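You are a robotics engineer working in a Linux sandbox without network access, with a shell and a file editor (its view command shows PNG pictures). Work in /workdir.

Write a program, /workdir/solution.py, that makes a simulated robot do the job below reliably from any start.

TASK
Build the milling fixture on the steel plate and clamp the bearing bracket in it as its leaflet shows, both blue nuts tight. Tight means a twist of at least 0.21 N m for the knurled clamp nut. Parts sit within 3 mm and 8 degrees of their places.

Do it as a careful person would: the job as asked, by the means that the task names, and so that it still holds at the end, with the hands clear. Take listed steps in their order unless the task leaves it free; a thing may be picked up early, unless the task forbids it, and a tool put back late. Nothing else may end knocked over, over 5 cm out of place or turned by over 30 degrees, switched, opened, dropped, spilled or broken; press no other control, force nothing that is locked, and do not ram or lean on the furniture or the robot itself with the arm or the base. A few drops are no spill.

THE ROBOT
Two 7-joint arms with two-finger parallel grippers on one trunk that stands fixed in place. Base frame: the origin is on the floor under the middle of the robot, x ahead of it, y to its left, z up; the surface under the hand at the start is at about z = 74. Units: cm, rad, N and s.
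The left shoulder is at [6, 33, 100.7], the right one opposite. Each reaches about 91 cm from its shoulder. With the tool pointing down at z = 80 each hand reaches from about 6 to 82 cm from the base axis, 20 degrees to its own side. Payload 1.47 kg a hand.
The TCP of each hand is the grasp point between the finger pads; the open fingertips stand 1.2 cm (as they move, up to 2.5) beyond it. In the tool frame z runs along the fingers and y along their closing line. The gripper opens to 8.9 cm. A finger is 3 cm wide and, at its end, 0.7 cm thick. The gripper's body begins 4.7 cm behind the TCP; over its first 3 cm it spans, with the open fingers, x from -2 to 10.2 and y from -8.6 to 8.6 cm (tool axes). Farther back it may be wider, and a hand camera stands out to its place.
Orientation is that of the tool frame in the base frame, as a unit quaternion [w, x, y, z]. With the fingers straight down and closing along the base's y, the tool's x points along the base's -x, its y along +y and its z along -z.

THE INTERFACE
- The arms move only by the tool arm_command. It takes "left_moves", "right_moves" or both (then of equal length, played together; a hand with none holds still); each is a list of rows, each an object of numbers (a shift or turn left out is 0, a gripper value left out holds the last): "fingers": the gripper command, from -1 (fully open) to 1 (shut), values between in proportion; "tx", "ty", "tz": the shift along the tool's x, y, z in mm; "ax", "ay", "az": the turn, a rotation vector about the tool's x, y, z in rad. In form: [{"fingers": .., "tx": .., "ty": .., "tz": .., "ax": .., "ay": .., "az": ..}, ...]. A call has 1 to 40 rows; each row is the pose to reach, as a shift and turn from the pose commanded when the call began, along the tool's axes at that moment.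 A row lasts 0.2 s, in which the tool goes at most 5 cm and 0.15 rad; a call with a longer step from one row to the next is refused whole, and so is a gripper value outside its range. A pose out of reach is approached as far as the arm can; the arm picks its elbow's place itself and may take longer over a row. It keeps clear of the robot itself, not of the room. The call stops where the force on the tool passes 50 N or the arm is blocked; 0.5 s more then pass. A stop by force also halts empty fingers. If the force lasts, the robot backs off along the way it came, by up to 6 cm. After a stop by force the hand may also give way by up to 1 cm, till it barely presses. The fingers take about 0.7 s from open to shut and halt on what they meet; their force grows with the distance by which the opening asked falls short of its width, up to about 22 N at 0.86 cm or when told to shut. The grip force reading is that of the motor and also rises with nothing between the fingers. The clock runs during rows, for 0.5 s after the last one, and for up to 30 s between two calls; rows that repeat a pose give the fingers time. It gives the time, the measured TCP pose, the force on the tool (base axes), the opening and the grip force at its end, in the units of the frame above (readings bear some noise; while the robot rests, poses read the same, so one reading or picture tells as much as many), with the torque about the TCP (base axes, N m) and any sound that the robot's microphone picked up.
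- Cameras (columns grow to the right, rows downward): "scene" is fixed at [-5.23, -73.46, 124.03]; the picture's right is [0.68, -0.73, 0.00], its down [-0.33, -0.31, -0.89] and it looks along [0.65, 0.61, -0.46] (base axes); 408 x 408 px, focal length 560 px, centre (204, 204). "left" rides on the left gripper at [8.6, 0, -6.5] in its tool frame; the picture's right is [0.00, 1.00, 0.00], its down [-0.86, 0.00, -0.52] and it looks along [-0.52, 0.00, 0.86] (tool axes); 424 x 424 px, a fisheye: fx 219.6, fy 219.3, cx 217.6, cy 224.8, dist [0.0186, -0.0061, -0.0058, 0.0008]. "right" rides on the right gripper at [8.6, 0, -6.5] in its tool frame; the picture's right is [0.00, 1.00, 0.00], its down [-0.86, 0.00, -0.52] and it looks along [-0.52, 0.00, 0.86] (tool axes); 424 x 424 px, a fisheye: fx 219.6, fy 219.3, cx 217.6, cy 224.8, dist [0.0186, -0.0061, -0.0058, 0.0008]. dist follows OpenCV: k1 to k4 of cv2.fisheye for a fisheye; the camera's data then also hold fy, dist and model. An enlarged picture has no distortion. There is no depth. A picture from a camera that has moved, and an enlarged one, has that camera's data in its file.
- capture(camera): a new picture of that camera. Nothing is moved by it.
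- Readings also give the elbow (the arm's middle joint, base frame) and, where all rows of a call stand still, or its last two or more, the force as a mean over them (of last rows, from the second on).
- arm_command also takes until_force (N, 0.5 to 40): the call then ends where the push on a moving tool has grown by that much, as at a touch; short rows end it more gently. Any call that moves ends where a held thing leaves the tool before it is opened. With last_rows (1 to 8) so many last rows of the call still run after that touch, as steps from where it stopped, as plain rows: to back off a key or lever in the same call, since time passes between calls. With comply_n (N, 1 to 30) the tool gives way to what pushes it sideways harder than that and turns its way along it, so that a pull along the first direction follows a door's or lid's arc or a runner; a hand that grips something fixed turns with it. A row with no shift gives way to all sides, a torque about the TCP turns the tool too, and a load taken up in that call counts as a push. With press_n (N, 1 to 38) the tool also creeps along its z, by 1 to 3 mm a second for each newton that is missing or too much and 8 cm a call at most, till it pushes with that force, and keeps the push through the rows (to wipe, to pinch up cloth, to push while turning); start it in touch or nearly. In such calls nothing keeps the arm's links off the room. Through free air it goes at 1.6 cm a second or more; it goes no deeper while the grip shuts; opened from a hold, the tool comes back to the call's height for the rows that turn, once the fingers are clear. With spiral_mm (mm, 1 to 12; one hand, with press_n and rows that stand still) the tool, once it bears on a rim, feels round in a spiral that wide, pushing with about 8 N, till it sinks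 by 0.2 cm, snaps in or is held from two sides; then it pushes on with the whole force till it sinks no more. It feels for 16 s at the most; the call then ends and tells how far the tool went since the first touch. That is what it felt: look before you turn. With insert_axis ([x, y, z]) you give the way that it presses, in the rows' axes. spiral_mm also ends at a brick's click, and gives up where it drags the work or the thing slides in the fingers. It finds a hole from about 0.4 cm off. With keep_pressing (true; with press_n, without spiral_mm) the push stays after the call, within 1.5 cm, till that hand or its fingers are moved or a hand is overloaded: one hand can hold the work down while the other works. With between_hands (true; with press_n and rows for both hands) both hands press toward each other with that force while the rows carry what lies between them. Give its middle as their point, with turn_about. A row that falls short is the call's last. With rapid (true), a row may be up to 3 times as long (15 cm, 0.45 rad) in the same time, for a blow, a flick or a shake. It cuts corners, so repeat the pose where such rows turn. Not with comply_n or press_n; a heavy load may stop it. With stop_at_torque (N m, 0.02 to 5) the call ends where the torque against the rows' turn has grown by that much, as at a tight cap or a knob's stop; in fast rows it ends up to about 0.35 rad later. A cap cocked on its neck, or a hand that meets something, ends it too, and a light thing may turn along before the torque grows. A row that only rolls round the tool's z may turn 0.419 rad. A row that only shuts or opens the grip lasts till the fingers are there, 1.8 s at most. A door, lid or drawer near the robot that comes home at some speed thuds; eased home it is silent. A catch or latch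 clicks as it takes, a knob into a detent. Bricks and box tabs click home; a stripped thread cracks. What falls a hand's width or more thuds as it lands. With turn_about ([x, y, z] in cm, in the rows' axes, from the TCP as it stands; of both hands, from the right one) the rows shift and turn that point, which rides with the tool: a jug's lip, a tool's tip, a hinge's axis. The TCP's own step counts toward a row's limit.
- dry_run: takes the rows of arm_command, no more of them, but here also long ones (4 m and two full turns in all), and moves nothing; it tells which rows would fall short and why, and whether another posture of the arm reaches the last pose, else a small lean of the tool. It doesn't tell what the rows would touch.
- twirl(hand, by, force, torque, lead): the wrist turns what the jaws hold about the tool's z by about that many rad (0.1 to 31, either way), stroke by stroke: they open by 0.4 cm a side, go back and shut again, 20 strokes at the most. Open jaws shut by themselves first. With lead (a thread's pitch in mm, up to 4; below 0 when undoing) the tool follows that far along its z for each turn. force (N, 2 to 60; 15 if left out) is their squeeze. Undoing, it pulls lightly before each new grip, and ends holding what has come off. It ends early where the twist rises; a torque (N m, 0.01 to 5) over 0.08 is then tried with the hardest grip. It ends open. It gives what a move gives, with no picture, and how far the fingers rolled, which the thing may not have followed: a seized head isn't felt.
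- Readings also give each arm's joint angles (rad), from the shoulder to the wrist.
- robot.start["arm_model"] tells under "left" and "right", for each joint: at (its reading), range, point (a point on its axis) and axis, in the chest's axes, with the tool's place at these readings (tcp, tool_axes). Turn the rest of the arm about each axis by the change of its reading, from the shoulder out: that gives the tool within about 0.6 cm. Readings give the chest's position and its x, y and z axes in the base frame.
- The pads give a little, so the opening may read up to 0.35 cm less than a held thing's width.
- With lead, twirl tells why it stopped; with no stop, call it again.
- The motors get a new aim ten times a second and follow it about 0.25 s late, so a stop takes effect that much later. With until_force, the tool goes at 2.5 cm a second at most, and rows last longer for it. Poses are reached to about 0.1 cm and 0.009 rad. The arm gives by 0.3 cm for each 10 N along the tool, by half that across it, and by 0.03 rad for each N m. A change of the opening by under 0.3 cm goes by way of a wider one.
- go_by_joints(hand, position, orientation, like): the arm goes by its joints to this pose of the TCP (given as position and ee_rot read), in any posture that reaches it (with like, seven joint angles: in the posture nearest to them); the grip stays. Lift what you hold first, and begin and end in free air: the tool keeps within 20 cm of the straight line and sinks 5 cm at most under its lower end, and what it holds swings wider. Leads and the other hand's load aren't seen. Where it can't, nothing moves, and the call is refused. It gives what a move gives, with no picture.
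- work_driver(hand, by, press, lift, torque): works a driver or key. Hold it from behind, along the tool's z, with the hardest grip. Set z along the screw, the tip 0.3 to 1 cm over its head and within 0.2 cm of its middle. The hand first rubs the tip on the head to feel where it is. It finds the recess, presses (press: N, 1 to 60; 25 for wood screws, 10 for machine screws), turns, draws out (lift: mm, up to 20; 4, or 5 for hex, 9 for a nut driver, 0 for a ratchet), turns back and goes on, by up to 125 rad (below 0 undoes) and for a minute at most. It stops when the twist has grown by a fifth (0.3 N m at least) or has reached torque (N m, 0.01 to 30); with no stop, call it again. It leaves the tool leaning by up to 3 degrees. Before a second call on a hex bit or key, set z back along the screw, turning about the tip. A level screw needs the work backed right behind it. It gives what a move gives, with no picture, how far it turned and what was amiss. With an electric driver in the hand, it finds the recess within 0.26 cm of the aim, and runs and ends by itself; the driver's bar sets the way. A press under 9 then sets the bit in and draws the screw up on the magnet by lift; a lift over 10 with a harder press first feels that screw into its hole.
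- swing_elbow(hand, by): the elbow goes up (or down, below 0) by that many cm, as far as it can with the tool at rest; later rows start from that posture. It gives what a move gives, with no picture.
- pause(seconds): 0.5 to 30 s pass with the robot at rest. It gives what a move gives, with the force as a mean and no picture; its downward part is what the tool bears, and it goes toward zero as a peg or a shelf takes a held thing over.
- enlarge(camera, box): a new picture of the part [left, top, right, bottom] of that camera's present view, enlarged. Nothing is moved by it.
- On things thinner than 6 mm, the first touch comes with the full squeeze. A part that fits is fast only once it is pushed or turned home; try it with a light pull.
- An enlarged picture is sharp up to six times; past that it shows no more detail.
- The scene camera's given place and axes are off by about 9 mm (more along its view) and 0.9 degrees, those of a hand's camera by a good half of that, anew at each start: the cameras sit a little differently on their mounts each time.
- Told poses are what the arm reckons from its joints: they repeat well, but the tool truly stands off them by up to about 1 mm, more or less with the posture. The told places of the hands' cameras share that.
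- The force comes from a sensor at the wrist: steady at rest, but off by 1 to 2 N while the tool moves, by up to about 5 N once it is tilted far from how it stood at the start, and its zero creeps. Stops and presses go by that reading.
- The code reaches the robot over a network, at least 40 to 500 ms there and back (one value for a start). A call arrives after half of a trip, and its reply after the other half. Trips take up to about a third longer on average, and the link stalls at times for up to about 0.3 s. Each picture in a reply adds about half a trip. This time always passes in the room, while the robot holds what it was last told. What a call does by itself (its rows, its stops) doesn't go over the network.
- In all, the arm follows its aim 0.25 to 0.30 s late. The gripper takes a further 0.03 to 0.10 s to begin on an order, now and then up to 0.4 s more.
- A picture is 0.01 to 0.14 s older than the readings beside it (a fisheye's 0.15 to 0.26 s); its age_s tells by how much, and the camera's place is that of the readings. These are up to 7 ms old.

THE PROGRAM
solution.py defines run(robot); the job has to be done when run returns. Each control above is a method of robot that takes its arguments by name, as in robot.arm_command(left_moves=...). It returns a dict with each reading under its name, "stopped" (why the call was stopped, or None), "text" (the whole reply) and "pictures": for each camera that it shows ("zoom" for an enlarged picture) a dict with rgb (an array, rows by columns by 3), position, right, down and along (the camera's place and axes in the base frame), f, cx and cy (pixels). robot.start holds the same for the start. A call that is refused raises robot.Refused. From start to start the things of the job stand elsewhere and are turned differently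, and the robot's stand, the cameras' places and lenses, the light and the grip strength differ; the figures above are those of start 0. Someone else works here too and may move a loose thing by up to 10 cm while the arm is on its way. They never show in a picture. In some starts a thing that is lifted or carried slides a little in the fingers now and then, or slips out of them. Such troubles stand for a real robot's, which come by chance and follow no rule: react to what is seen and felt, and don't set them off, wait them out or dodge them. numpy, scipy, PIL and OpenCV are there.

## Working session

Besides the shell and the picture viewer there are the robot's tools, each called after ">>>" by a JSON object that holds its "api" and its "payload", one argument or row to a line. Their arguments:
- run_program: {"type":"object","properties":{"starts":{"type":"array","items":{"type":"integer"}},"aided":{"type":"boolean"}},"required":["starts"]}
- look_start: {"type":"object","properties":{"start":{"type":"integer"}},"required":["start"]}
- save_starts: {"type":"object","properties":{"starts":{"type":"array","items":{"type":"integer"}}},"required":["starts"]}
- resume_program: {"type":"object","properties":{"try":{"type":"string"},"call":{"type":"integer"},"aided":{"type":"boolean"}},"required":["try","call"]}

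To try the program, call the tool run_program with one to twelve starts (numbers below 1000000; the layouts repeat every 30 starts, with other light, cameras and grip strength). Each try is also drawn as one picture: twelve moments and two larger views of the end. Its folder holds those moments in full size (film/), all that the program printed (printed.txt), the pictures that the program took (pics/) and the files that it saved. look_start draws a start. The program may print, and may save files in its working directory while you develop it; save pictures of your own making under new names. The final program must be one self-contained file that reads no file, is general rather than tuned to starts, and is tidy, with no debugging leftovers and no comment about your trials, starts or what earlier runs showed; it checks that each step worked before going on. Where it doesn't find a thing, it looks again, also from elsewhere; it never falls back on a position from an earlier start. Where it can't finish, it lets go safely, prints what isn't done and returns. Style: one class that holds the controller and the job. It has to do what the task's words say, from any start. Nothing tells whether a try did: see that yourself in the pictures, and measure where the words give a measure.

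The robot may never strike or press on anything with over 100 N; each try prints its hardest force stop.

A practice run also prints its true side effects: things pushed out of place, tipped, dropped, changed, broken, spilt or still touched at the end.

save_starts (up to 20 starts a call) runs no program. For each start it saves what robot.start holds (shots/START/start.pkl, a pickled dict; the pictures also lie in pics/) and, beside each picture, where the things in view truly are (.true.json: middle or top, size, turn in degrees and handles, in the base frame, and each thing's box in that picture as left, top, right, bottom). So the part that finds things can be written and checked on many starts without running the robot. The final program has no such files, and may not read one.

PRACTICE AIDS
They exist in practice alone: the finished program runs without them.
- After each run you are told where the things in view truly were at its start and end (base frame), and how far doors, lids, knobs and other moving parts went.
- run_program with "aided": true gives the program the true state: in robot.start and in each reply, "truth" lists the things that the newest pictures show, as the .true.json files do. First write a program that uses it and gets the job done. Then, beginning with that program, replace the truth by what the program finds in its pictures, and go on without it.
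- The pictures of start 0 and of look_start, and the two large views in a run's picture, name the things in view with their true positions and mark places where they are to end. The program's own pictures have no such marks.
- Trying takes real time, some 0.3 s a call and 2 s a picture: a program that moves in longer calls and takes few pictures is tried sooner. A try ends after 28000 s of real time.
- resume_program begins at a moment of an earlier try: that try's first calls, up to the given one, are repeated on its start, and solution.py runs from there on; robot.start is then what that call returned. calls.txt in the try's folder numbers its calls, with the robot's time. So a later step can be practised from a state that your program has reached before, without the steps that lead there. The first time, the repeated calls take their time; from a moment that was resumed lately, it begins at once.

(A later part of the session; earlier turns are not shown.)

```bash
cd /workdir && cat dev/src/a_geometry.py
```

```text
"""Builds the milling fixture on the steel plate and clamps the bearing bracket in it.

The hand cameras are calibrated on the plate, and every part is found by fitting a model of its edges to pictures.
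Grasps are chosen against a height map of the bench; a part that cannot go straight to its place is set down and
taken again. Lengths are in cm. A pose is a 4 x 4 matrix; a course is a tool pose as (x, y, z, heading, pitch, roll).
The plate's frame has its origin in the middle of the plate's top, x to the right and y away from the robot.
"""
from itertools import product
from types import SimpleNamespace as Record

import cv2
import numpy as np
from scipy.spatial.transform import Rotation

cv2.setNumThreads(1)


# ---------------------------------------------------------------- geometry

UP = np.array([0.0, 0.0, 1.0])
TOOL_DOWN = np.diag([1.0, -1.0, -1.0])


def turn(x=0.0, y=0.0, z=0.0):
    return cv2.Rodrigues(np.array([x, y, z], float))[0]


def frame(origin=(0, 0, 0), axes=np.eye(3)):
    pose = np.eye(4)
    pose[:3, :3], pose[:3, 3] = axes, origin
    return pose


def apply(pose, points):
    return np.asarray(points, float) @ pose[:3, :3].T + pose[:3, 3]


def invert(pose):
    return frame(-pose[:3, 3] @ pose[:3, :3], pose[:3, :3].T)


def nudge(step):
    return frame(step[:3], turn(*step[3:]))


def raised(pose, height):
    return frame(height * UP) @ pose


def apart(a, b):
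    return np.linalg.norm(a[:3, 3] - b[:3, 3])


def slant(pose):
    return np.arccos(np.clip(pose[2, 2], -1, 1))


def tool_pose(course):
    return frame(course[:3], turn(z=course[3]) @ turn(y=-course[4]) @ turn(x=course[5]) @ TOOL_DOWN)


def course_of(tool, near_heading):
    heading, pitch, roll = Rotation.from_matrix(tool[:3, :3] @ TOOL_DOWN).as_euler("ZYX")
    heading += 2 * np.pi * round((near_heading - heading) / (2 * np.pi))
    return np.r_[tool[:3, 3], heading, -pitch, roll]


def subdivide(courses, shift, angle):
    """The courses after the first, with enough between them that no step is longer than shift or angle."""
    steps = []
    for a, b in zip(courses, courses[1:]):
        heading, pitch, roll = np.abs(b - a)[3:]
        count = np.ceil(max(np.linalg.norm((b - a)[:3]) / shift, np.hypot(heading + roll, pitch) / angle, 1))
        steps += list(np.linspace(a, b, int(count) + 1)[1:])
    return steps


def lattice(*axes):
    return np.array(list(product(*axes)), float)


def spaced(low, high, spacing):
    return np.linspace(low, high, int(np.ceil((high - low) / spacing - 1e-6)) + 1)


def box_skin(xs, ys, zs, spacing):
    points = lattice(*(spaced(*sorted(limits), spacing) for limits in (xs, ys, zs)))
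    return points[((points == points.min(0)) | (points == points.max(0))).any(1)]


def leanings(degrees, count):
    """Axes tilted by each of the angles, toward up to count sides."""
    return [turn(z=side) @ turn(y=tilt) for tilt in np.radians(degrees)
            for side in np.linspace(0, 2 * np.pi, max(1, round(count * np.sin(tilt))), endpoint=False)]


# ---------------------------------------------------------------- shapes
# A shape has edges (points with their tangents), convex pieces and a test for what lies inside it.
# A turned shape also has flanks: its profile, from which the outline for any eye is worked out.

def ring(centre, radius, spacing):
    angle = np.linspace(0, 2 * np.pi, max(8, int(2 * np.pi * radius / spacing)), endpoint=False)
    cos, sin, zero = np.cos(angle), np.sin(angle), np.zeros_like(angle)
    return np.c_[centre + radius * np.c_[cos, sin, zero], -sin, cos, zero]


def line(start, end, spacing):
    way = np.subtract(end, start)
    length = np.linalg.norm(way)
    count = max(1, round(length / spacing))
    share = (np.arange(count)[:, None] + 0.5) / count
    return np.c_[start + share * way, np.tile(way / length, (count, 1))]


def turned(profile, bore=0.0, spacing=0.12):
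    """A shape from (radius, height) pairs listed upward."""
    radii, heights = np.array(profile, float).T
    rings = [ring((0, 0, z), r, spacing) for r, z in profile]
    bores = [ring((0, 0, z), bore, spacing) for z in heights[[0, -1]] if bore]
    flanks = [line((r0, 0, z0), (r1, 0, z1), spacing)
              for (r0, z0), (r1, z1) in zip(profile, profile[1:]) if z1 - z0 > 0.2]

    def inside(points):
        radius = np.hypot(points[..., 0], points[..., 1])
        return (radius >= bore) & (radius < np.interp(points[..., 2], heights, radii, 0, 0))

    return Record(edges=np.vstack(rings + bores), flanks=np.vstack(flanks), inside=inside,
                  pieces=[np.vstack(pair)[:, :3] for pair in zip(rings, rings[1:])])


def blocks(prisms, holes, spacing=0.2):
    """A shape from prisms (anticlockwise x, z corners; half width) and rims of holes (x, y, z, radius)."""
    edges = [ring(hole[:3], hole[3], 0.6 * spacing) for hole in holes]
    walls = []
    for corners, half in prisms:
        planes = [(0, 1, 0, half), (0, -1, 0, half)]
        for (x0, z0), (x1, z1) in zip(corners, corners[1:] + corners[:1]):
            edges += [line((x0, y, z0), (x1, y, z1), spacing) for y in (-half, half)]
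            edges.append(line((x0, -half, z0), (x0, half, z0), spacing))
            planes.append((z0 - z1, 0, x1 - x0, x0 * z1 - x1 * z0))
        walls.append(np.array(planes))

    def inside(points):
        flat = points.reshape(-1, 3).T
        return np.any([(planes[:, :3] @ flat > -planes[:, 3:]).all(0) for planes in walls], 0).reshape(points.shape[:-1])

    return Record(edges=np.vstack(edges), flanks=None, inside=inside,
                  pieces=[np.array([(x, y, z) for x, z in corners for y in (-half, half)]) for corners, half in prisms])


def rectangle(half, bottom, top):
    return [(-half, bottom), (half, bottom), (half, top), (-half, top)]


def edges_facing(shape, eye):
    """The edges and outlines of a shape that show from an eye in the shape's own frame."""
    edges = shape.edges
    if shape.flanks is not None:
        r, z, dr, dz = shape.flanks[:, [0, 2, 3, 5]].T
        cos = (r + (eye[2] - z) * dr / dz) / max(np.hypot(*eye[:2]), 1e-6)
        r, z, dr, dz, cos = (a[np.abs(cos) < 1] for a in (r + 0.003, z, dr, dz, cos))
        for side in (-1, 1):
            angle = np.arctan2(eye[1], eye[0]) + side * np.arccos(cos)
            x, y = np.cos(angle), np.sin(angle)
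            edges = np.vstack([edges, np.c_[r * x, r * y, z, dr * x, dr * y, dz]])
    rays = eye - edges[:, :3]
    rays /= np.linalg.norm(rays, axis=1, keepdims=True)
    steps = 0.05 + 4.5 * np.linspace(0, 1, 16) ** 2
    return edges[~shape.inside(edges[:, None, :3] + rays[:, None] * steps[:, None]).any(1)]


# ---------------------------------------------------------------- the robot

SHOULDERS = {"right": np.array([6, -33, 100.7]), "left": np.array([6, 33, 100.7])}
PARKED = {"right": np.array([45, -56, 100, -0.53, 0, 0]), "left": np.array([45, 56, 100, 0.53, 0, 0])}
ELBOW_UP = [-0.53, 0.1, 0, 1.9, 0, 1.3, 0]
FULL_OPENING, FINGER_PLAY = 8.88, 1.05
WRIST_LENGTH, WRIST_OFFSET, ARM_LENGTH = 24.7, 7.6, 64.4
CAMERA = frame((8.6, 0, -6.5), turn(y=-0.545) @ turn(z=np.pi / 2))


def fingertip(width):
    """How far the fingertips stand beyond the TCP at this opening."""
    return np.sqrt(5.5 ** 2 - (width / 2 - 0.9) ** 2) - 3.0


def finger_boxes(width):
    tip, face = fingertip(width), width / 2
    return [box for side in (-1, 1) for box in (
        ((-1.5, 1.5), (side * face, side * (face + 0.7)), (tip - 4.0, tip)),
        ((-0.8, 0.8), (side * (face + 0.7), side * (face + 1.25)), (tip - 4.5, tip - 0.9)))]


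def hand_points(width):
    """Points on the fingers, and sparser ones on the rest of the hand, in the tool's frame."""
    tip = fingertip(width)
    fingers = np.vstack([box_skin(*box, 0.55) for box in finger_boxes(width)])
    fingers[(np.abs(fingers[:, 0]) == 1.5) & (fingers[:, 2] == tip)] *= [0.92, 1, 1 - 0.12 / tip]
    span = min(8.6, 5.2 + width / 2)
    body = np.vstack([box_skin((-1.3, 1.3), (-span, span), (tip - 7.1, tip - 4.5), 1.35),
                      box_skin((-3.3, 3.3), (-4.9, 4.9), (-12, -4.7), 2.5),
                      box_skin((-5.6, -2.5), (-1.8, 1.8), (-13, -7.3), 1.9),
                      box_skin((4.5, 9.6), (-2, 2), (-8, -5.6), 2.1),
                      lattice([11.4], (-2, 0, 2), (-8.6, -10.5)),
                      lattice((-4, 0, 4), (-4, 0, 4), (-16, -22, -28))])
    return fingers, body


def arm_strain(hand, tools, swing_limit=2.6, slack=0.0):
    """A cost for each tool pose that grows toward the limits of the arm, and is infinite beyond them."""
    pointing = tools[:, :3, 2]
    wrist = tools[:, :3, 3] - WRIST_LENGTH * pointing - SHOULDERS[hand]
    along = (wrist * pointing).sum(1)
    across = np.linalg.norm(wrist - along[:, None] * pointing, axis=1)
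    stretch = np.hypot(across - WRIST_OFFSET, along)
    swing = np.arccos(np.clip((wrist * tools[:, :3, 0]).sum(1) / across, -1, 1))
    tilt = np.arccos(np.clip(-pointing[:, 2], -1, 1))
    possible = (stretch < ARM_LENGTH + slack) & (wrist[:, 0] > 12) & (across > 15) & (swing <= swing_limit) & (tilt < 1.2 + slack)
    return np.where(possible, 1.2 * tilt ** 2 + 0.05 * swing ** 3 + 0.8 * np.exp(stretch - ARM_LENGTH), np.inf)


# ---------------------------------------------------------------- the kit

PLATE_TOP = 76.8
TABLE, BOARD, RACK = -2.8, -2.0, -0.4
TABLE_FRONT, TABLE_SIDE = -24.1, 44
STUDS, STUD_TOP = [(-7.4, 0), (7.4, 0)], 5.1
PAD_HOLES = [(-4, 1.7), (-4, -1.7), (4, 0)]
PIN_HOLES = [(1.2, 1.8), (-1.2, -1.8)]
POST_HOLES = [(-10.6, 0), (10.6, 0)]
PLATE_HOLES = PAD_HOLES + PIN_HOLES + POST_HOLES + list(product((-10.6, -4, 4, 10.6), (-5, 5)))
WASHER_PEGS = [(18, -7), (23.5, -7)]
PLATE = blocks([(rectangle(12.75, BOARD, 0), 6.76)], [(x, y, 0, 0.555) for x, y in PLATE_HOLES], 0.35)
PLATE.edges = PLATE.edges[PLATE.edges[:, 2] > -1e-6]
BOARD_BLOCK = lattice((-33.8, 33.8), (-19.8, 9.8), (TABLE, BOARD))
RACK_BLOCK = lattice((-31.5, -17.5), (-11.5, 4.5), (BOARD, RACK))
RACK_HOLES = list(product((-29.4, -24.4, -19.4), (2.4, -3.6, -9.6)))
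LABEL_BLOCK = lattice((-5.2, 5.2), (-7, -5.3), (BOARD, 0))
LETTERING = lattice((-6.6, 6.6), (-19.4, -17.4), [BOARD])
NEXT_BENCH = lattice((-66, -47), (-25, 45), (TABLE, 3))
UPRIGHTS = [np.vstack([ring((x, y, z), radius, 0.1)[:, :3] for z in heights]) for places, radius, heights in (
    (STUDS, 0.4, (0, STUD_TOP)), (STUDS, 0.75, (0, 0.7)), (WASHER_PEGS, 0.7, (BOARD, -1.2))) for x, y in places]
HOLES = [ring((x, y, z), 0.7, 0.2)[:, :3] for places, z in ((PLATE_HOLES, 0), (RACK_HOLES, RACK)) for x, y in places]
ACROSS, ALONG, END_TO_END = (0, 0, 0), (0, 0, np.pi / 2), (np.pi / 2, 0, 0)


def list_grasps(shape, faces):
    """Tool poses in a part's frame that hold it by one of its pairs of faces (width, facing, x range, z range)."""
    grasps = []
    for width, facing, xs, zs in faces:
        contact = lattice(spaced(*xs, 0.1), [0], spaced(*zs, 0.1))
        middle = contact.mean(0)
        share = 0.1 if shape.flanks is not None else 0.006
        hand = np.vstack(hand_points(width + 0.2))
        pitches = [0] if facing == END_TO_END else np.radians(np.arange(-180, 180, 10))
        for pitch, aside, depth in product(pitches, (0, -0.6, 0.6, -1.1, 1.1), (0.15, 0.35, 0.55, 0.8, 1.1)):
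            axes = turn(y=-pitch) @ TOOL_DOWN
            tool = frame(middle - axes @ [aside, 0, fingertip(width) - depth], axes)
            x, _, z = apply(invert(tool), contact).T
            cover = np.clip(np.minimum(1.5 - np.abs(x), fingertip(width) - z) / 0.5, 0, 1).sum() * share
            tool = frame(axes=turn(*facing)) @ tool
            if cover > 0.4 * min(zs[1] - zs[0], 1.2) and not shape.inside(apply(tool, hand)).any():
                grasps.append((tool, width, 0.6 / min(cover, 1.4) + 0.35 * abs(aside) + (width > 7)))
    return Record(**dict(zip(("tools", "widths", "costs"), map(np.array, zip(*grasps)))))


def spins(count):
    return np.array([frame(axes=turn(z=2 * np.pi * i / count)) for i in range(count)])


def kind_of_part(name, shape, colour, area, faces, places, entry, turns, alike=None, gap=0.0, stroke=0.0):
    """area: what it covers from above; places: (x, y, z, heading) on the plate; entry: how far above its place it
    first meets its mate; turns: the attitudes in which it may be found; alike: the turns of it that serve as well,
    unless it is round; gap: how far above its place it is let go; stroke: how far the hand has to turn it there."""
    points = np.vstack(shape.pieces)
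    return Record(name=name, shape=shape, colour=colour, area=area, grasps=list_grasps(shape, faces), entry=entry,
                  places=[frame(place[:3], turn(z=place[3])) for place in places], turns=turns, gap=gap, stroke=stroke,
                  round=alike is None, alike=spins(24) if alike is None else np.array(alike), points=points,
                  skin=shape.edges[::len(shape.edges) // 90, :3], radius=np.linalg.norm(points, axis=1).max())


def make_kit():
    """The kinds of part, in the order of the leaflet."""
    def peg(length, profile):
        return turned([(r, z - length / 2) for r, z in [(0.35, 0), (0.5, 0.15), (0.5, 1.2)] + profile])

    def at(holes, height):
        return [(x, y, height, 0) for x, y in holes]

    def round_faces(length, *belts):
        return [(width, ACROSS, (0, 0), zs) for width, zs in belts] + [(length, END_TO_END, (0, 0), (-0.25, 0.25))]

    def rolled(headings, rolls):
        leans = [turn(x=roll) for roll in (0, 0.35, -0.35, np.pi, *rolls)] + [turn(y=0.3), turn(y=-0.3)]
        return [turn(z=heading) @ lean for heading in np.radians(headings) for lean in leans]

    tumbled = leanings((0, 75, 90, 105, 180), 24)
    pad = peg(2.6, [(0.9, 1.2), (0.9, 2.5), (0.8, 2.6)])
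    pin = peg(4.3, [(0.75, 1.2), (0.75, 2.4), (0.49, 2.4), (0.49, 3.82), (0.28, 4.3)])
    post = peg(4.3, [(1.0, 1.2), (1.0, 3.52), (0.4, 3.52), (0.4, 3.98), (0.27, 4.3)])
    bracket = blocks([(rectangle(5.2, -1.7, -0.78), 2.8), (rectangle(2.79, -0.78, 1.7), 0.96)],
                     [(x, y, -0.78, 0.56) for x, y in PIN_HOLES] + [(x, 0, 1.7, 0.48) for x in (-1.6, 0, 1.6)])
    strap = blocks([([(-3.95, -0.6), (3.95, -0.6), (3.95, -0.1), (2.28, 0.6), (-3.95, 0.6)], 1.2)],
                   lattice((-2.88, 0.35), [0], (-0.6, 0.6), [0.49]))
    washer = turned([(1.08, -0.3), (1.08, 0.3)], 0.49, 0.08)
    nut = turned([(1.0, -0.9), (1.0, -0.41), (1.44, -0.28), (1.44, 0.76), (1.36, 0.9)], 0.41)
    quarter = np.pi / 2
    return [
        kind_of_part("rest pad", pad, "gold", 2.5, round_faces(2.6, (1.8, (-0.1, 1.2)), (1.0, (-1.15, -0.15))),
                     at(PAD_HOLES, 0.1), 1.2, tumbled),
        kind_of_part("locating pin", pin, "steel", 1.0,
                     round_faces(4.3, (1.5, (-0.95, 0.25)), (1.0, (0.3, 1.6)), (1.0, (-2.0, -1.0))),
                     at(PIN_HOLES, 0.95), 1.2, tumbled),
        kind_of_part("heel post", post, "red", 3.0, round_faces(4.3, (2.0, (-0.95, 1.35)), (1.0, (-2.0, -1.0))),
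                     at(POST_HOLES, 0.95), 1.2, tumbled),
        kind_of_part("bearing bracket", bracket, "steel", 50,
                     [(1.92, ACROSS, (-2.7, 2.7), (-0.3, 1.7)), (5.58, ALONG, (-0.9, 0.9), (-0.3, 1.7))],
                     [(0, 0, 3.1, 0)], 1.7, rolled(range(0, 180, 6), (2.2, -2.2)), alike=spins(2)),
        kind_of_part("clamping strap", strap, "black", 17,
                     [(width, (0, 0, heading + back), xs, (-0.6, 0.6)) for back in (0, np.pi)
                      for width, heading, xs in ((2.4, 0, (-2.0, 2.0)), (7.9, quarter, (-1.2, 1.2)))],
                     [(-7.75, 0, 2.92, 0), (7.75, 0, 2.92, np.pi)], 2.8, rolled(range(0, 360, 8), (quarter, -quarter)),
                     alike=[frame(axes=turn(x=roll)) for roll in (0, 0.06, -0.06, 0.12, -0.12)]),
        kind_of_part("thick washer", washer, "steel", 3.0, [(2.15, ACROSS, (0, 0), (-0.3, 0.3))], at(STUDS, 3.82), 1.6,
                     leanings((0, 25, 55, 90), 16), gap=0.5),
        kind_of_part("clamp nut", nut, "blue", 5.0, round_faces(1.8, (2.9, (-0.3, 0.8))), at(STUDS, 5.02), 1.0,
                     leanings((0, 28, 60, 90, 120, 180), 16), stroke=1.55)]
```

```bash
cd /workdir && cat dev/src/b_vision.py
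```

```text
# ---------------------------------------------------------------- pictures

def make_view(picture, tool, width, mount, white):
    """A picture with its camera's pose and its field of edge directions, scaled by the picture's own noise."""
    rgb = picture["rgb"]
    smooth = cv2.GaussianBlur(rgb.astype(np.float32), (0, 0), 1.1)
    gx, gy = (cv2.Sobel(smooth, -1, *order, scale=1 / 8) for order in ((1, 0), (0, 1)))
    xx, yy, xy = ((a * b).sum(2) for a, b in ((gx, gx), (gy, gy), (gx, gy)))
    noise = np.float32(np.percentile((xx + yy)[::3, ::3], 35) + 0.03)
    u, _, vt = np.linalg.svd(np.array([picture["right"], picture["down"], picture["along"]]).T)
    told = frame(picture["position"], u @ vt)
    return Record(rgb=smooth / np.float32(white), grain=np.dstack([xx - yy, 2 * xy]) / noise, told=told,
                  pose=told @ mount, f=picture["f"], centre=np.array([picture["cx"], picture["cy"]]) - 0.5,
                  tool=tool, width=width)


def to_pixels(view, points, camera=None):
    camera = view.pose if camera is None else camera
    local = (points - camera[:3, 3]) @ camera[:3, :3]
    return view.centre + view.f * local[..., :2] / np.maximum(local[..., 2:], 0.1)


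def sample(image, pixels):
    return cv2.remap(image, pixels.astype(np.float32), None, cv2.INTER_LINEAR)


def overhead(view, middle, radius, size=480):
    """The view as if its camera looked straight down, cut to what lies within radius of a point."""
    pose = frame(view.pose[:3, 3], TOOL_DOWN)
    x, y, depth = apply(invert(pose), middle)
    f = size * depth / (2 * radius)
    centre = size / 2 - f * np.array([x, y]) / depth
    rays = np.dstack([*((np.mgrid[:size, :size][::-1] - centre[:, None, None] + 0.5) / f), np.ones((size, size))])
    pixels = to_pixels(view, apply(pose, 50 * rays)).astype(np.float32)
    picture = dict(rgb=cv2.remap(view.rgb, pixels, None, cv2.INTER_LINEAR, borderMode=cv2.BORDER_REFLECT), f=f, cx=centre[0],
                   cy=centre[1], position=pose[:3, 3], right=pose[:3, 0], down=pose[:3, 1], along=pose[:3, 2])
    return make_view(picture, view.tool, view.width, np.eye(4), np.ones(3))


def colour_mask(view, colour):
    red, green, blue = np.moveaxis(view.rgb + 4, -1, 0)
    redness, blueness = np.log(red / green), np.log(blue / green)
    neutral = (redness > -0.13) & (redness < 0.13) & (blueness > -0.2) & (blueness < 0.22)
    dark = (green < 0.68 * np.median(green)) & (blueness > 0.01)
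    yellow = blueness < np.interp(green, (200, 250), (-0.42, -0.12))
    return {"gold": yellow & (redness < 0.5), "red": redness > 0.5, "blue": blueness > 0.25,
            "black": neutral & dark, "steel": neutral & ~dark, "grey": neutral, "glare": neutral & (green > 225)}[colour]


def silhouette(view, pieces, grow=0):
    mask = np.zeros(view.rgb.shape[:2], np.uint8)
    for piece in pieces:
        cv2.fillConvexPoly(mask, cv2.convexHull(np.clip(to_pixels(view, piece), -9999, 9999).astype(np.int32)), 1)
    return cv2.dilate(mask, np.ones((2 * grow + 1,) * 2, np.uint8)) > 0


def behind_fingers(view, points):
    local = apply(invert(view.tool), np.vstack([points, view.pose[:3, 3]]))
    starts, rays = local[:-1, None], local[-1] - local[:-1, None] + 1e-9
    boxes = np.sort(finger_boxes(view.width + 0.1)) + [[-0.15, 0.15], [0, 0], [-3, 0.15]]
    crossings = np.sort((boxes - starts[..., None]) / rays[..., None])
    return (np.maximum(crossings[..., 0].max(2), 0) < np.minimum(crossings[..., 1].min(2), 1)).any(1)


def outline(view, shape, pose):
    """The visible edge points of a shape, with their pixels and their normals in the picture."""
    edges = edges_facing(shape, apply(invert(pose), view.pose[:3, 3]))
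    points = apply(pose, edges[:, :3])
    pixels = to_pixels(view, points)
    along = to_pixels(view, apply(pose, edges[:, :3] + 0.01 * edges[:, 3:])) - pixels
    length = np.linalg.norm(along, axis=1) + 1e-9
    keep = (pixels > 4).all(1) & (pixels < np.array(view.rgb.shape[1::-1]) - 5).all(1)
    keep &= (length > 0.3 * np.median(length)) & ~behind_fingers(view, points)
    return edges[keep, :3], pixels[keep], along[keep, ::-1] * [-1, 1] / length[keep, None]


def match(view, shape, pose, reach):
    """For each edge point of the shape, the likeliest edge of the picture within reach of it."""
    points, pixels, normals = outline(view, shape, pose)
    scale = view.f / apart(pose, view.pose)
    offset = weight = np.zeros(0)
    if len(points):
        span = max(2.5, reach * scale)
        steps = np.arange(-int(span) - 1, int(span) + 2)
        grain = sample(view.grain, pixels[:, None] + steps[:, None] * normals[:, None])
        nx, ny = normals.T[..., None]
        edge = np.sqrt(np.maximum(grain[..., 0] * (nx * nx - ny * ny) + grain[..., 1] * 2 * nx * ny, 0))
        low, mid, high = edge[:, :-2], edge[:, 1:-1], edge[:, 2:]
        clear = mid ** 2 / (mid ** 2 + 16) * ((mid > low) & (mid >= high))
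        best = np.argmax(clear * mid ** 0.25 * np.exp(-(steps[1:-1] / span) ** 2), 1)
        low, mid, high, weight = (a[np.arange(len(best)), best] for a in (low, mid, high, clear))
        offset = steps[best + 1] + np.clip(0.5 * (high - low) / np.maximum(2 * mid - low - high, 1e-6), -0.5, 0.5)
    return Record(view=view, points=points, found=pixels + offset[:, None] * normals, normals=normals,
                  weight=weight, offset=offset, scale=scale)


def misfit(matched, pose, camera=None):
    pixels = to_pixels(matched.view, apply(pose, matched.points), camera)
    return ((pixels - matched.found) * matched.normals).sum(1) / matched.scale


def solve(residuals, start, weight, tolerance, spread):
    """One step of robust least squares, for unknowns that are expected within spread of zero."""
    errors = residuals(start)
    slope = np.array([(residuals(start + step) - errors) / 1e-4 for step in 1e-4 * np.eye(len(start))]).T
    prior = np.diag(1 / np.square(spread))
    step = np.zeros(len(start))
    for _ in range(3):
        trust = weight / (1 + ((errors + slope @ step) / tolerance) ** 2) ** 2 / (2 * tolerance) ** 2
        step = -np.linalg.solve(slope.T @ (trust[:, None] * slope) + prior, slope.T @ (trust * errors) + prior @ start)
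    return start + step


def fit(views, shape, pose, spread, reaches=(0.25, 0.2, 0.12, 0.08, 0.05), axes=np.eye(3)):
    """The nearby pose that suits one or two views best. spread: the likely shifts along and turns about the axes.
    Two views may disagree by a small shift, as the arm knows its own place only so well."""
    pivot = frame(pose[:3, 3], axes)
    local = invert(pivot) @ pose
    sides = np.arange(len(views)) - (len(views) - 1) / 2

    def poses(values):
        return [frame(side * values[6:]) @ pivot @ nudge(values[:6]) @ local for side in sides]

    step = np.zeros(9)
    for reach in reaches:
        found = [match(view, shape, seen, reach) for view, seen in zip(views, poses(step))]
        step = solve(lambda values: np.concatenate(list(map(misfit, found, poses(values)))), step,
                     np.concatenate([m.weight for m in found]), max(reach / 2, 1.2 / found[0].scale), [*spread, 0.03, 0.03, 0.03])
    return pivot @ nudge(step[:6]) @ local


def support(views, shape, pose):
    """For each edge point in each view, from 0 to 1, how well the picture bears it out."""
    found = [match(view, shape, pose if len(views) == 1 else fit([view], shape, pose, [0.05] * 3 + [1e-4] * 3, (0.12, 0.07)), 0.05)
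             for view in views]
    return np.concatenate([m.weight * np.exp(-0.5 * (m.offset / max(1.2, 0.03 * m.scale)) ** 2) for m in found] + [[0]])


def likely_poses(views, shape, middle, turns, shifts, count, detail, weigh=None):
    """The best shift from the middle for each of the turns, best first, by correlating edge directions.
    detail: pixels to a cm; weigh: gives for a turn how plausible each of the shifts is."""
    tables = []
    for view in views:
        shrink = min(1.0, detail * np.linalg.norm(middle - view.pose[:3, 3]) / view.f)
        field = view.grain / (np.linalg.norm(view.grain, axis=2, keepdims=True) + 16)
        field = cv2.resize(cv2.GaussianBlur(field, (0, 0), 0.9 / shrink), None, fx=shrink, fy=shrink,
                           interpolation=cv2.INTER_AREA)
        cells = np.rint((to_pixels(view, middle + shifts) + 0.5) * shrink - 0.5).astype(int)
        tables.append((view, shrink, cv2.split(field), *np.clip(cells, 0, np.array(field.shape[1::-1]) - 1).T))
    ranked = []
    for axes in turns:
        score = np.zeros(len(shifts))
        for view, shrink, fields, columns, rows in tables:
            _, pixels, normals = outline(view, shape, frame(middle, axes))
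            cells = np.rint((pixels - to_pixels(view, middle)) * shrink).astype(int)
            half = np.abs(cells).max(initial=1)
            stamp = np.zeros((2, 2 * half + 1, 2 * half + 1), np.float32)
            stamp[:, cells[:, 1] + half, cells[:, 0] + half] = normals[:, 0] ** 2 - normals[:, 1] ** 2, 2 * normals.prod(1)
            agreement = sum(cv2.filter2D(field, -1, layer, borderType=cv2.BORDER_CONSTANT)
                            for field, layer in zip(fields, stamp))
            score += agreement[rows, columns] / np.sqrt(np.square(stamp).sum() + 1)
        score *= weigh(axes) if weigh else 1
        ranked.append((score.max(), frame(middle + shifts[score.argmax()], axes)))
    return [pose for _, pose in sorted(ranked, key=lambda entry: -entry[0])[:count]]


def merit(views, shape, pose):
    return (support(views, shape, pose) - 0.2).sum()


def best_supported(views, shape, poses):
    return max(poses, key=lambda pose: merit(views, shape, pose))


def locate(view, shape, pose, spread, axes=np.eye(3), turns=((0, 0, 0),)):
    """Like fit, for one view, but first tries all shifts within three spreads and all the turns about the axes."""
    shifts = lattice(*(spaced(-3 * side, 3 * side, 0.035) for side in spread[:2]), [0]) @ axes.T
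    attitudes = [turn(*(axes @ angles)) @ pose[:3, :3] for angles in turns]
    guesses = likely_poses([view], shape, pose[:3, 3], attitudes, shifts, 3, detail=28)
    poses = [fit([view], shape, guess, spread, (0.1, 0.07, 0.05), axes) for guess in guesses]
    return best_supported([view], shape, poses + [fit([view], shape, pose, spread, axes=axes)])


def clarity(views, kind, pose):
    """From 0 to 1, how well the views show the edges of a part of this kind here; 0 where the colour is wrong."""
    pieces = [apply(pose, piece) for piece in kind.shape.pieces]
    colours = {"gold": ("gold", "glare"), "steel": ("grey",), "black": ("grey",)}.get(kind.colour, (kind.colour,))
    coloured = [np.any([colour_mask(view, colour) for colour in colours], 0)[silhouette(view, pieces)] for view in views]
    return support(views, kind.shape, pose).mean() * (np.concatenate(coloured + [[0]]).mean() > 0.12)


def plate_in(view, plate, window, headings=(0,)):
    """The plate's pose by one view of a camera that is not yet calibrated, and how well the view supports it."""
    shifts = lattice(*[spaced(-window, window, 0.2)] * 2, [0])
    turns = [turn(z=heading) @ plate[:3, :3] for heading in headings]
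    guesses = [likely_poses([view], PLATE, plate[:3, 3] + rise * UP, turns, shifts, 1, detail=5)[0] for rise in spaced(-1.6, 1.6, 0.8)]
    poses = [fit([view], PLATE, guess, [2, 2, 2, 0.03, 0.03, 0.1], (0.8, 0.6, 0.5, 0.3, 0.15, 0.08, 0.05)) for guess in guesses]
    pose = best_supported([view], PLATE, poses)
    return pose, support([view], PLATE, pose).mean()


def calibrate(views, plate):
    """From views of the plate by one hand: the plate's pose, and how that hand's camera truly sits."""
    seen = [(view, *plate_in(view, plate, 3.0)) for view in views]
    found = [match(view, PLATE, pose, 0.05) for view, pose, shown in seen if shown > 0.6]
    if len(found) < 3:
        raise RuntimeError("the plate did not show well enough")

    def poses(values):
        return plate @ frame(values[6:9], turn(z=values[9])), nudge(values[:6])

    def residuals(values):
        pose, mount = poses(values)
        return np.concatenate([misfit(m, pose, m.view.told @ mount) for m in found])

    weight = np.concatenate([m.weight * (np.abs(m.offset) < 1.5) for m in found])
    values = np.zeros(10)
    for tolerance in (3, 0.5, 0.2, 0.2):
        values = solve(residuals, values, 10 * weight * tolerance ** 2, tolerance, [0.5] * 3 + [0.012] * 3 + [2, 2, 0.02, 0.1])
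    return poses(values)


# ---------------------------------------------------------------- maps of the bench, in the plate's frame

CELL, MAP_CORNER, MAP_SHAPE = 0.15, np.array([-60.0, -39.0]), (500, 800)
MARGINS = [(0.15, 0.1), (0.45, 0.2), (0.75, 0.4), (1.5, 1.0)]
TALLEST_LOOSE = 2.4


def disc(radius):
    size = 2 * round(radius) + 1
    return cv2.getStructuringElement(cv2.MORPH_ELLIPSE, (size, size))


def map_points(height, stride):
    rows, columns = np.mgrid[:MAP_SHAPE[0]:stride, :MAP_SHAPE[1]:stride]
    return np.dstack([MAP_CORNER[0] + CELL * columns, MAP_CORNER[1] + CELL * rows, np.full(rows.shape, height)])


def map_cells(points):
    cells = np.clip(np.rint((points[..., :2] - MAP_CORNER) / CELL).astype(int), 0, np.array(MAP_SHAPE[::-1]) - 1)
    return cells[..., 1], cells[..., 0]


def with_pieces(heights, pieces):
    heights = heights.copy()
    for piece in pieces:
        mask = np.zeros(MAP_SHAPE, np.uint8)
        cv2.fillConvexPoly(mask, cv2.convexHull(np.int32(map_cells(piece)[::-1]).T.copy()), 1)
        heights[(mask > 0) & (heights < piece[:, 2].max())] = piece[:, 2].max()
    return heights


def with_margins(heights):
    """The map grown sideways and upward by each of the margins. The last one also clears parts not yet seen."""
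    layers = np.array([cv2.dilate(heights, disc(side / CELL)) + above for side, above in MARGINS])
    layers[-1] = np.maximum(layers[-1], TALLEST_LOOSE + 0.6)
    return layers


def collides(layers, tools, points, levels):
    """For each tool pose in the plate's frame, whether any of its points is under the map of that point's level."""
    hits = [np.zeros(0, bool)]
    for first in range(0, len(tools), 400):
        some = tools[first:first + 400]
        moved = points @ some[:, :3, :3].transpose(0, 2, 1) + some[:, None, :3, 3]
        hits.append((moved[..., 2] < layers[(levels, *map_cells(moved))]).any(1))
    return np.concatenate(hits)


def backdrop(views, plate):
    """The heights of the leaflet and the rag behind the board, rising from where the views show their front edges."""
    points = map_points(TABLE, 1)
    heights = np.full(MAP_SHAPE, TABLE, np.float32)
    pixels = [to_pixels(view, apply(plate, points)) for view in views]
    for colour, slope, tallest in (("grey", 2.4, 27), ("red", 1.5, 3.2)):
        seen = np.any([sample(np.uint8(colour_mask(view, colour)), at) for view, at in zip(views, pixels)], 0)
        seen = np.uint8(seen & (points[..., 1] > 11) & (np.abs(points[..., 0]) < TABLE_SIDE))
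        seen = cv2.morphologyEx(cv2.morphologyEx(seen, cv2.MORPH_CLOSE, disc(2)), cv2.MORPH_OPEN, disc(1.6 / CELL))
        depth = CELL * np.cumsum(np.maximum.accumulate(seen), 0)
        heights = np.maximum(heights, TABLE + np.minimum(slope * depth, tallest))
    return heights.astype(np.float32)


def telltale(view, plate, kind, known, thorough):
    """For each pixel, how much it looks like a part of this kind that is none of the known pieces.
    Steel on the plate or the rack shows only by its contrast, which a thorough search heeds."""
    def covered(pieces, grow=3):
        return silhouette(view, [apply(plate, piece) for piece in pieces], grow)

    mask = np.float32(colour_mask(view, kind.colour))
    pale = [PLATE.pieces[0], RACK_BLOCK]
    if kind.colour == "gold":
        mask += 0.45 * colour_mask(view, "glare") * ~covered(pale)
    if kind.colour == "steel":
        grey = view.rgb[..., 1] + 4
        stark = np.abs(np.log(grey / cv2.medianBlur(np.uint8(grey.clip(0, 255)), 45))) > 0.3
        tops = cv2.erode(np.uint8(covered([block[block[:, 2] > BOARD] for block in pale], 0)), disc(4))
        mask = np.where(covered(pale), np.float32(0.8 * thorough) * stark * tops * ~covered(HOLES + UPRIGHTS), mask)
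        mask[covered([LETTERING], 0)] *= 0.3
    fingers = [apply(view.tool, lattice(*box)) for box in finger_boxes(view.width)]
    return mask * ~(silhouette(view, known, 3) | silhouette(view, fingers, 20) | covered([LABEL_BLOCK]))


def sightings(views, plate, kind, known, open_ground, thorough):
    """Places in the plate's frame, likeliest first, where the views show a patch of this kind's colour and size."""
    stride = 2
    points = map_points(-0.6, stride)
    inner, outer = (disc((kind.radius + extra) / CELL / stride).astype(np.float32) for extra in (0, 1.2))
    score, density = np.zeros((2, *points.shape[:2]), np.float32)
    for view in views:
        mask = telltale(view, plate, kind, known, thorough)
        pixels = to_pixels(view, apply(plate, points))
        eye = apply(invert(plate), view.pose[:3, 3])
        below = eye + (points - eye) * (TABLE - eye[2]) / (points[..., 2:] - eye[2])
        on_table = (below[..., 1] > TABLE_FRONT) & (np.abs(below[..., 0]) < TABLE_SIDE) & open_ground[::stride, ::stride]
        seen = sample(cv2.blur(mask, (3, 3)), pixels) * on_table * (CELL * stride) ** 2 / kind.area
        within, around = (cv2.filter2D(seen, -1, kernel, borderType=cv2.BORDER_CONSTANT) for kernel in (inner, outer))
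        central = 1 - 0.3 * np.minimum(np.linalg.norm(pixels / mask.shape[::-1] - 0.5, axis=2), 1)
        alone = np.minimum(within, 1) * within / (2 * around - within + 0.01) * central
        better = alone > score
        score[better] = alone[better]
        density[better] = cv2.GaussianBlur(seen, (0, 0), 0.5 * kind.radius / CELL / stride)[better]
    found = []
    while score.max() > 0.2 and len(found) < 12:
        distance = np.linalg.norm(points - points.reshape(-1, 3)[score.argmax()], axis=2)
        weight = (density * score)[distance < 0.8 * kind.radius] ** 4
        found.append(np.average(points[distance < 0.8 * kind.radius], 0, weight + 1e-30))
        score[distance < kind.radius + 0.8] = 0
    return found
```

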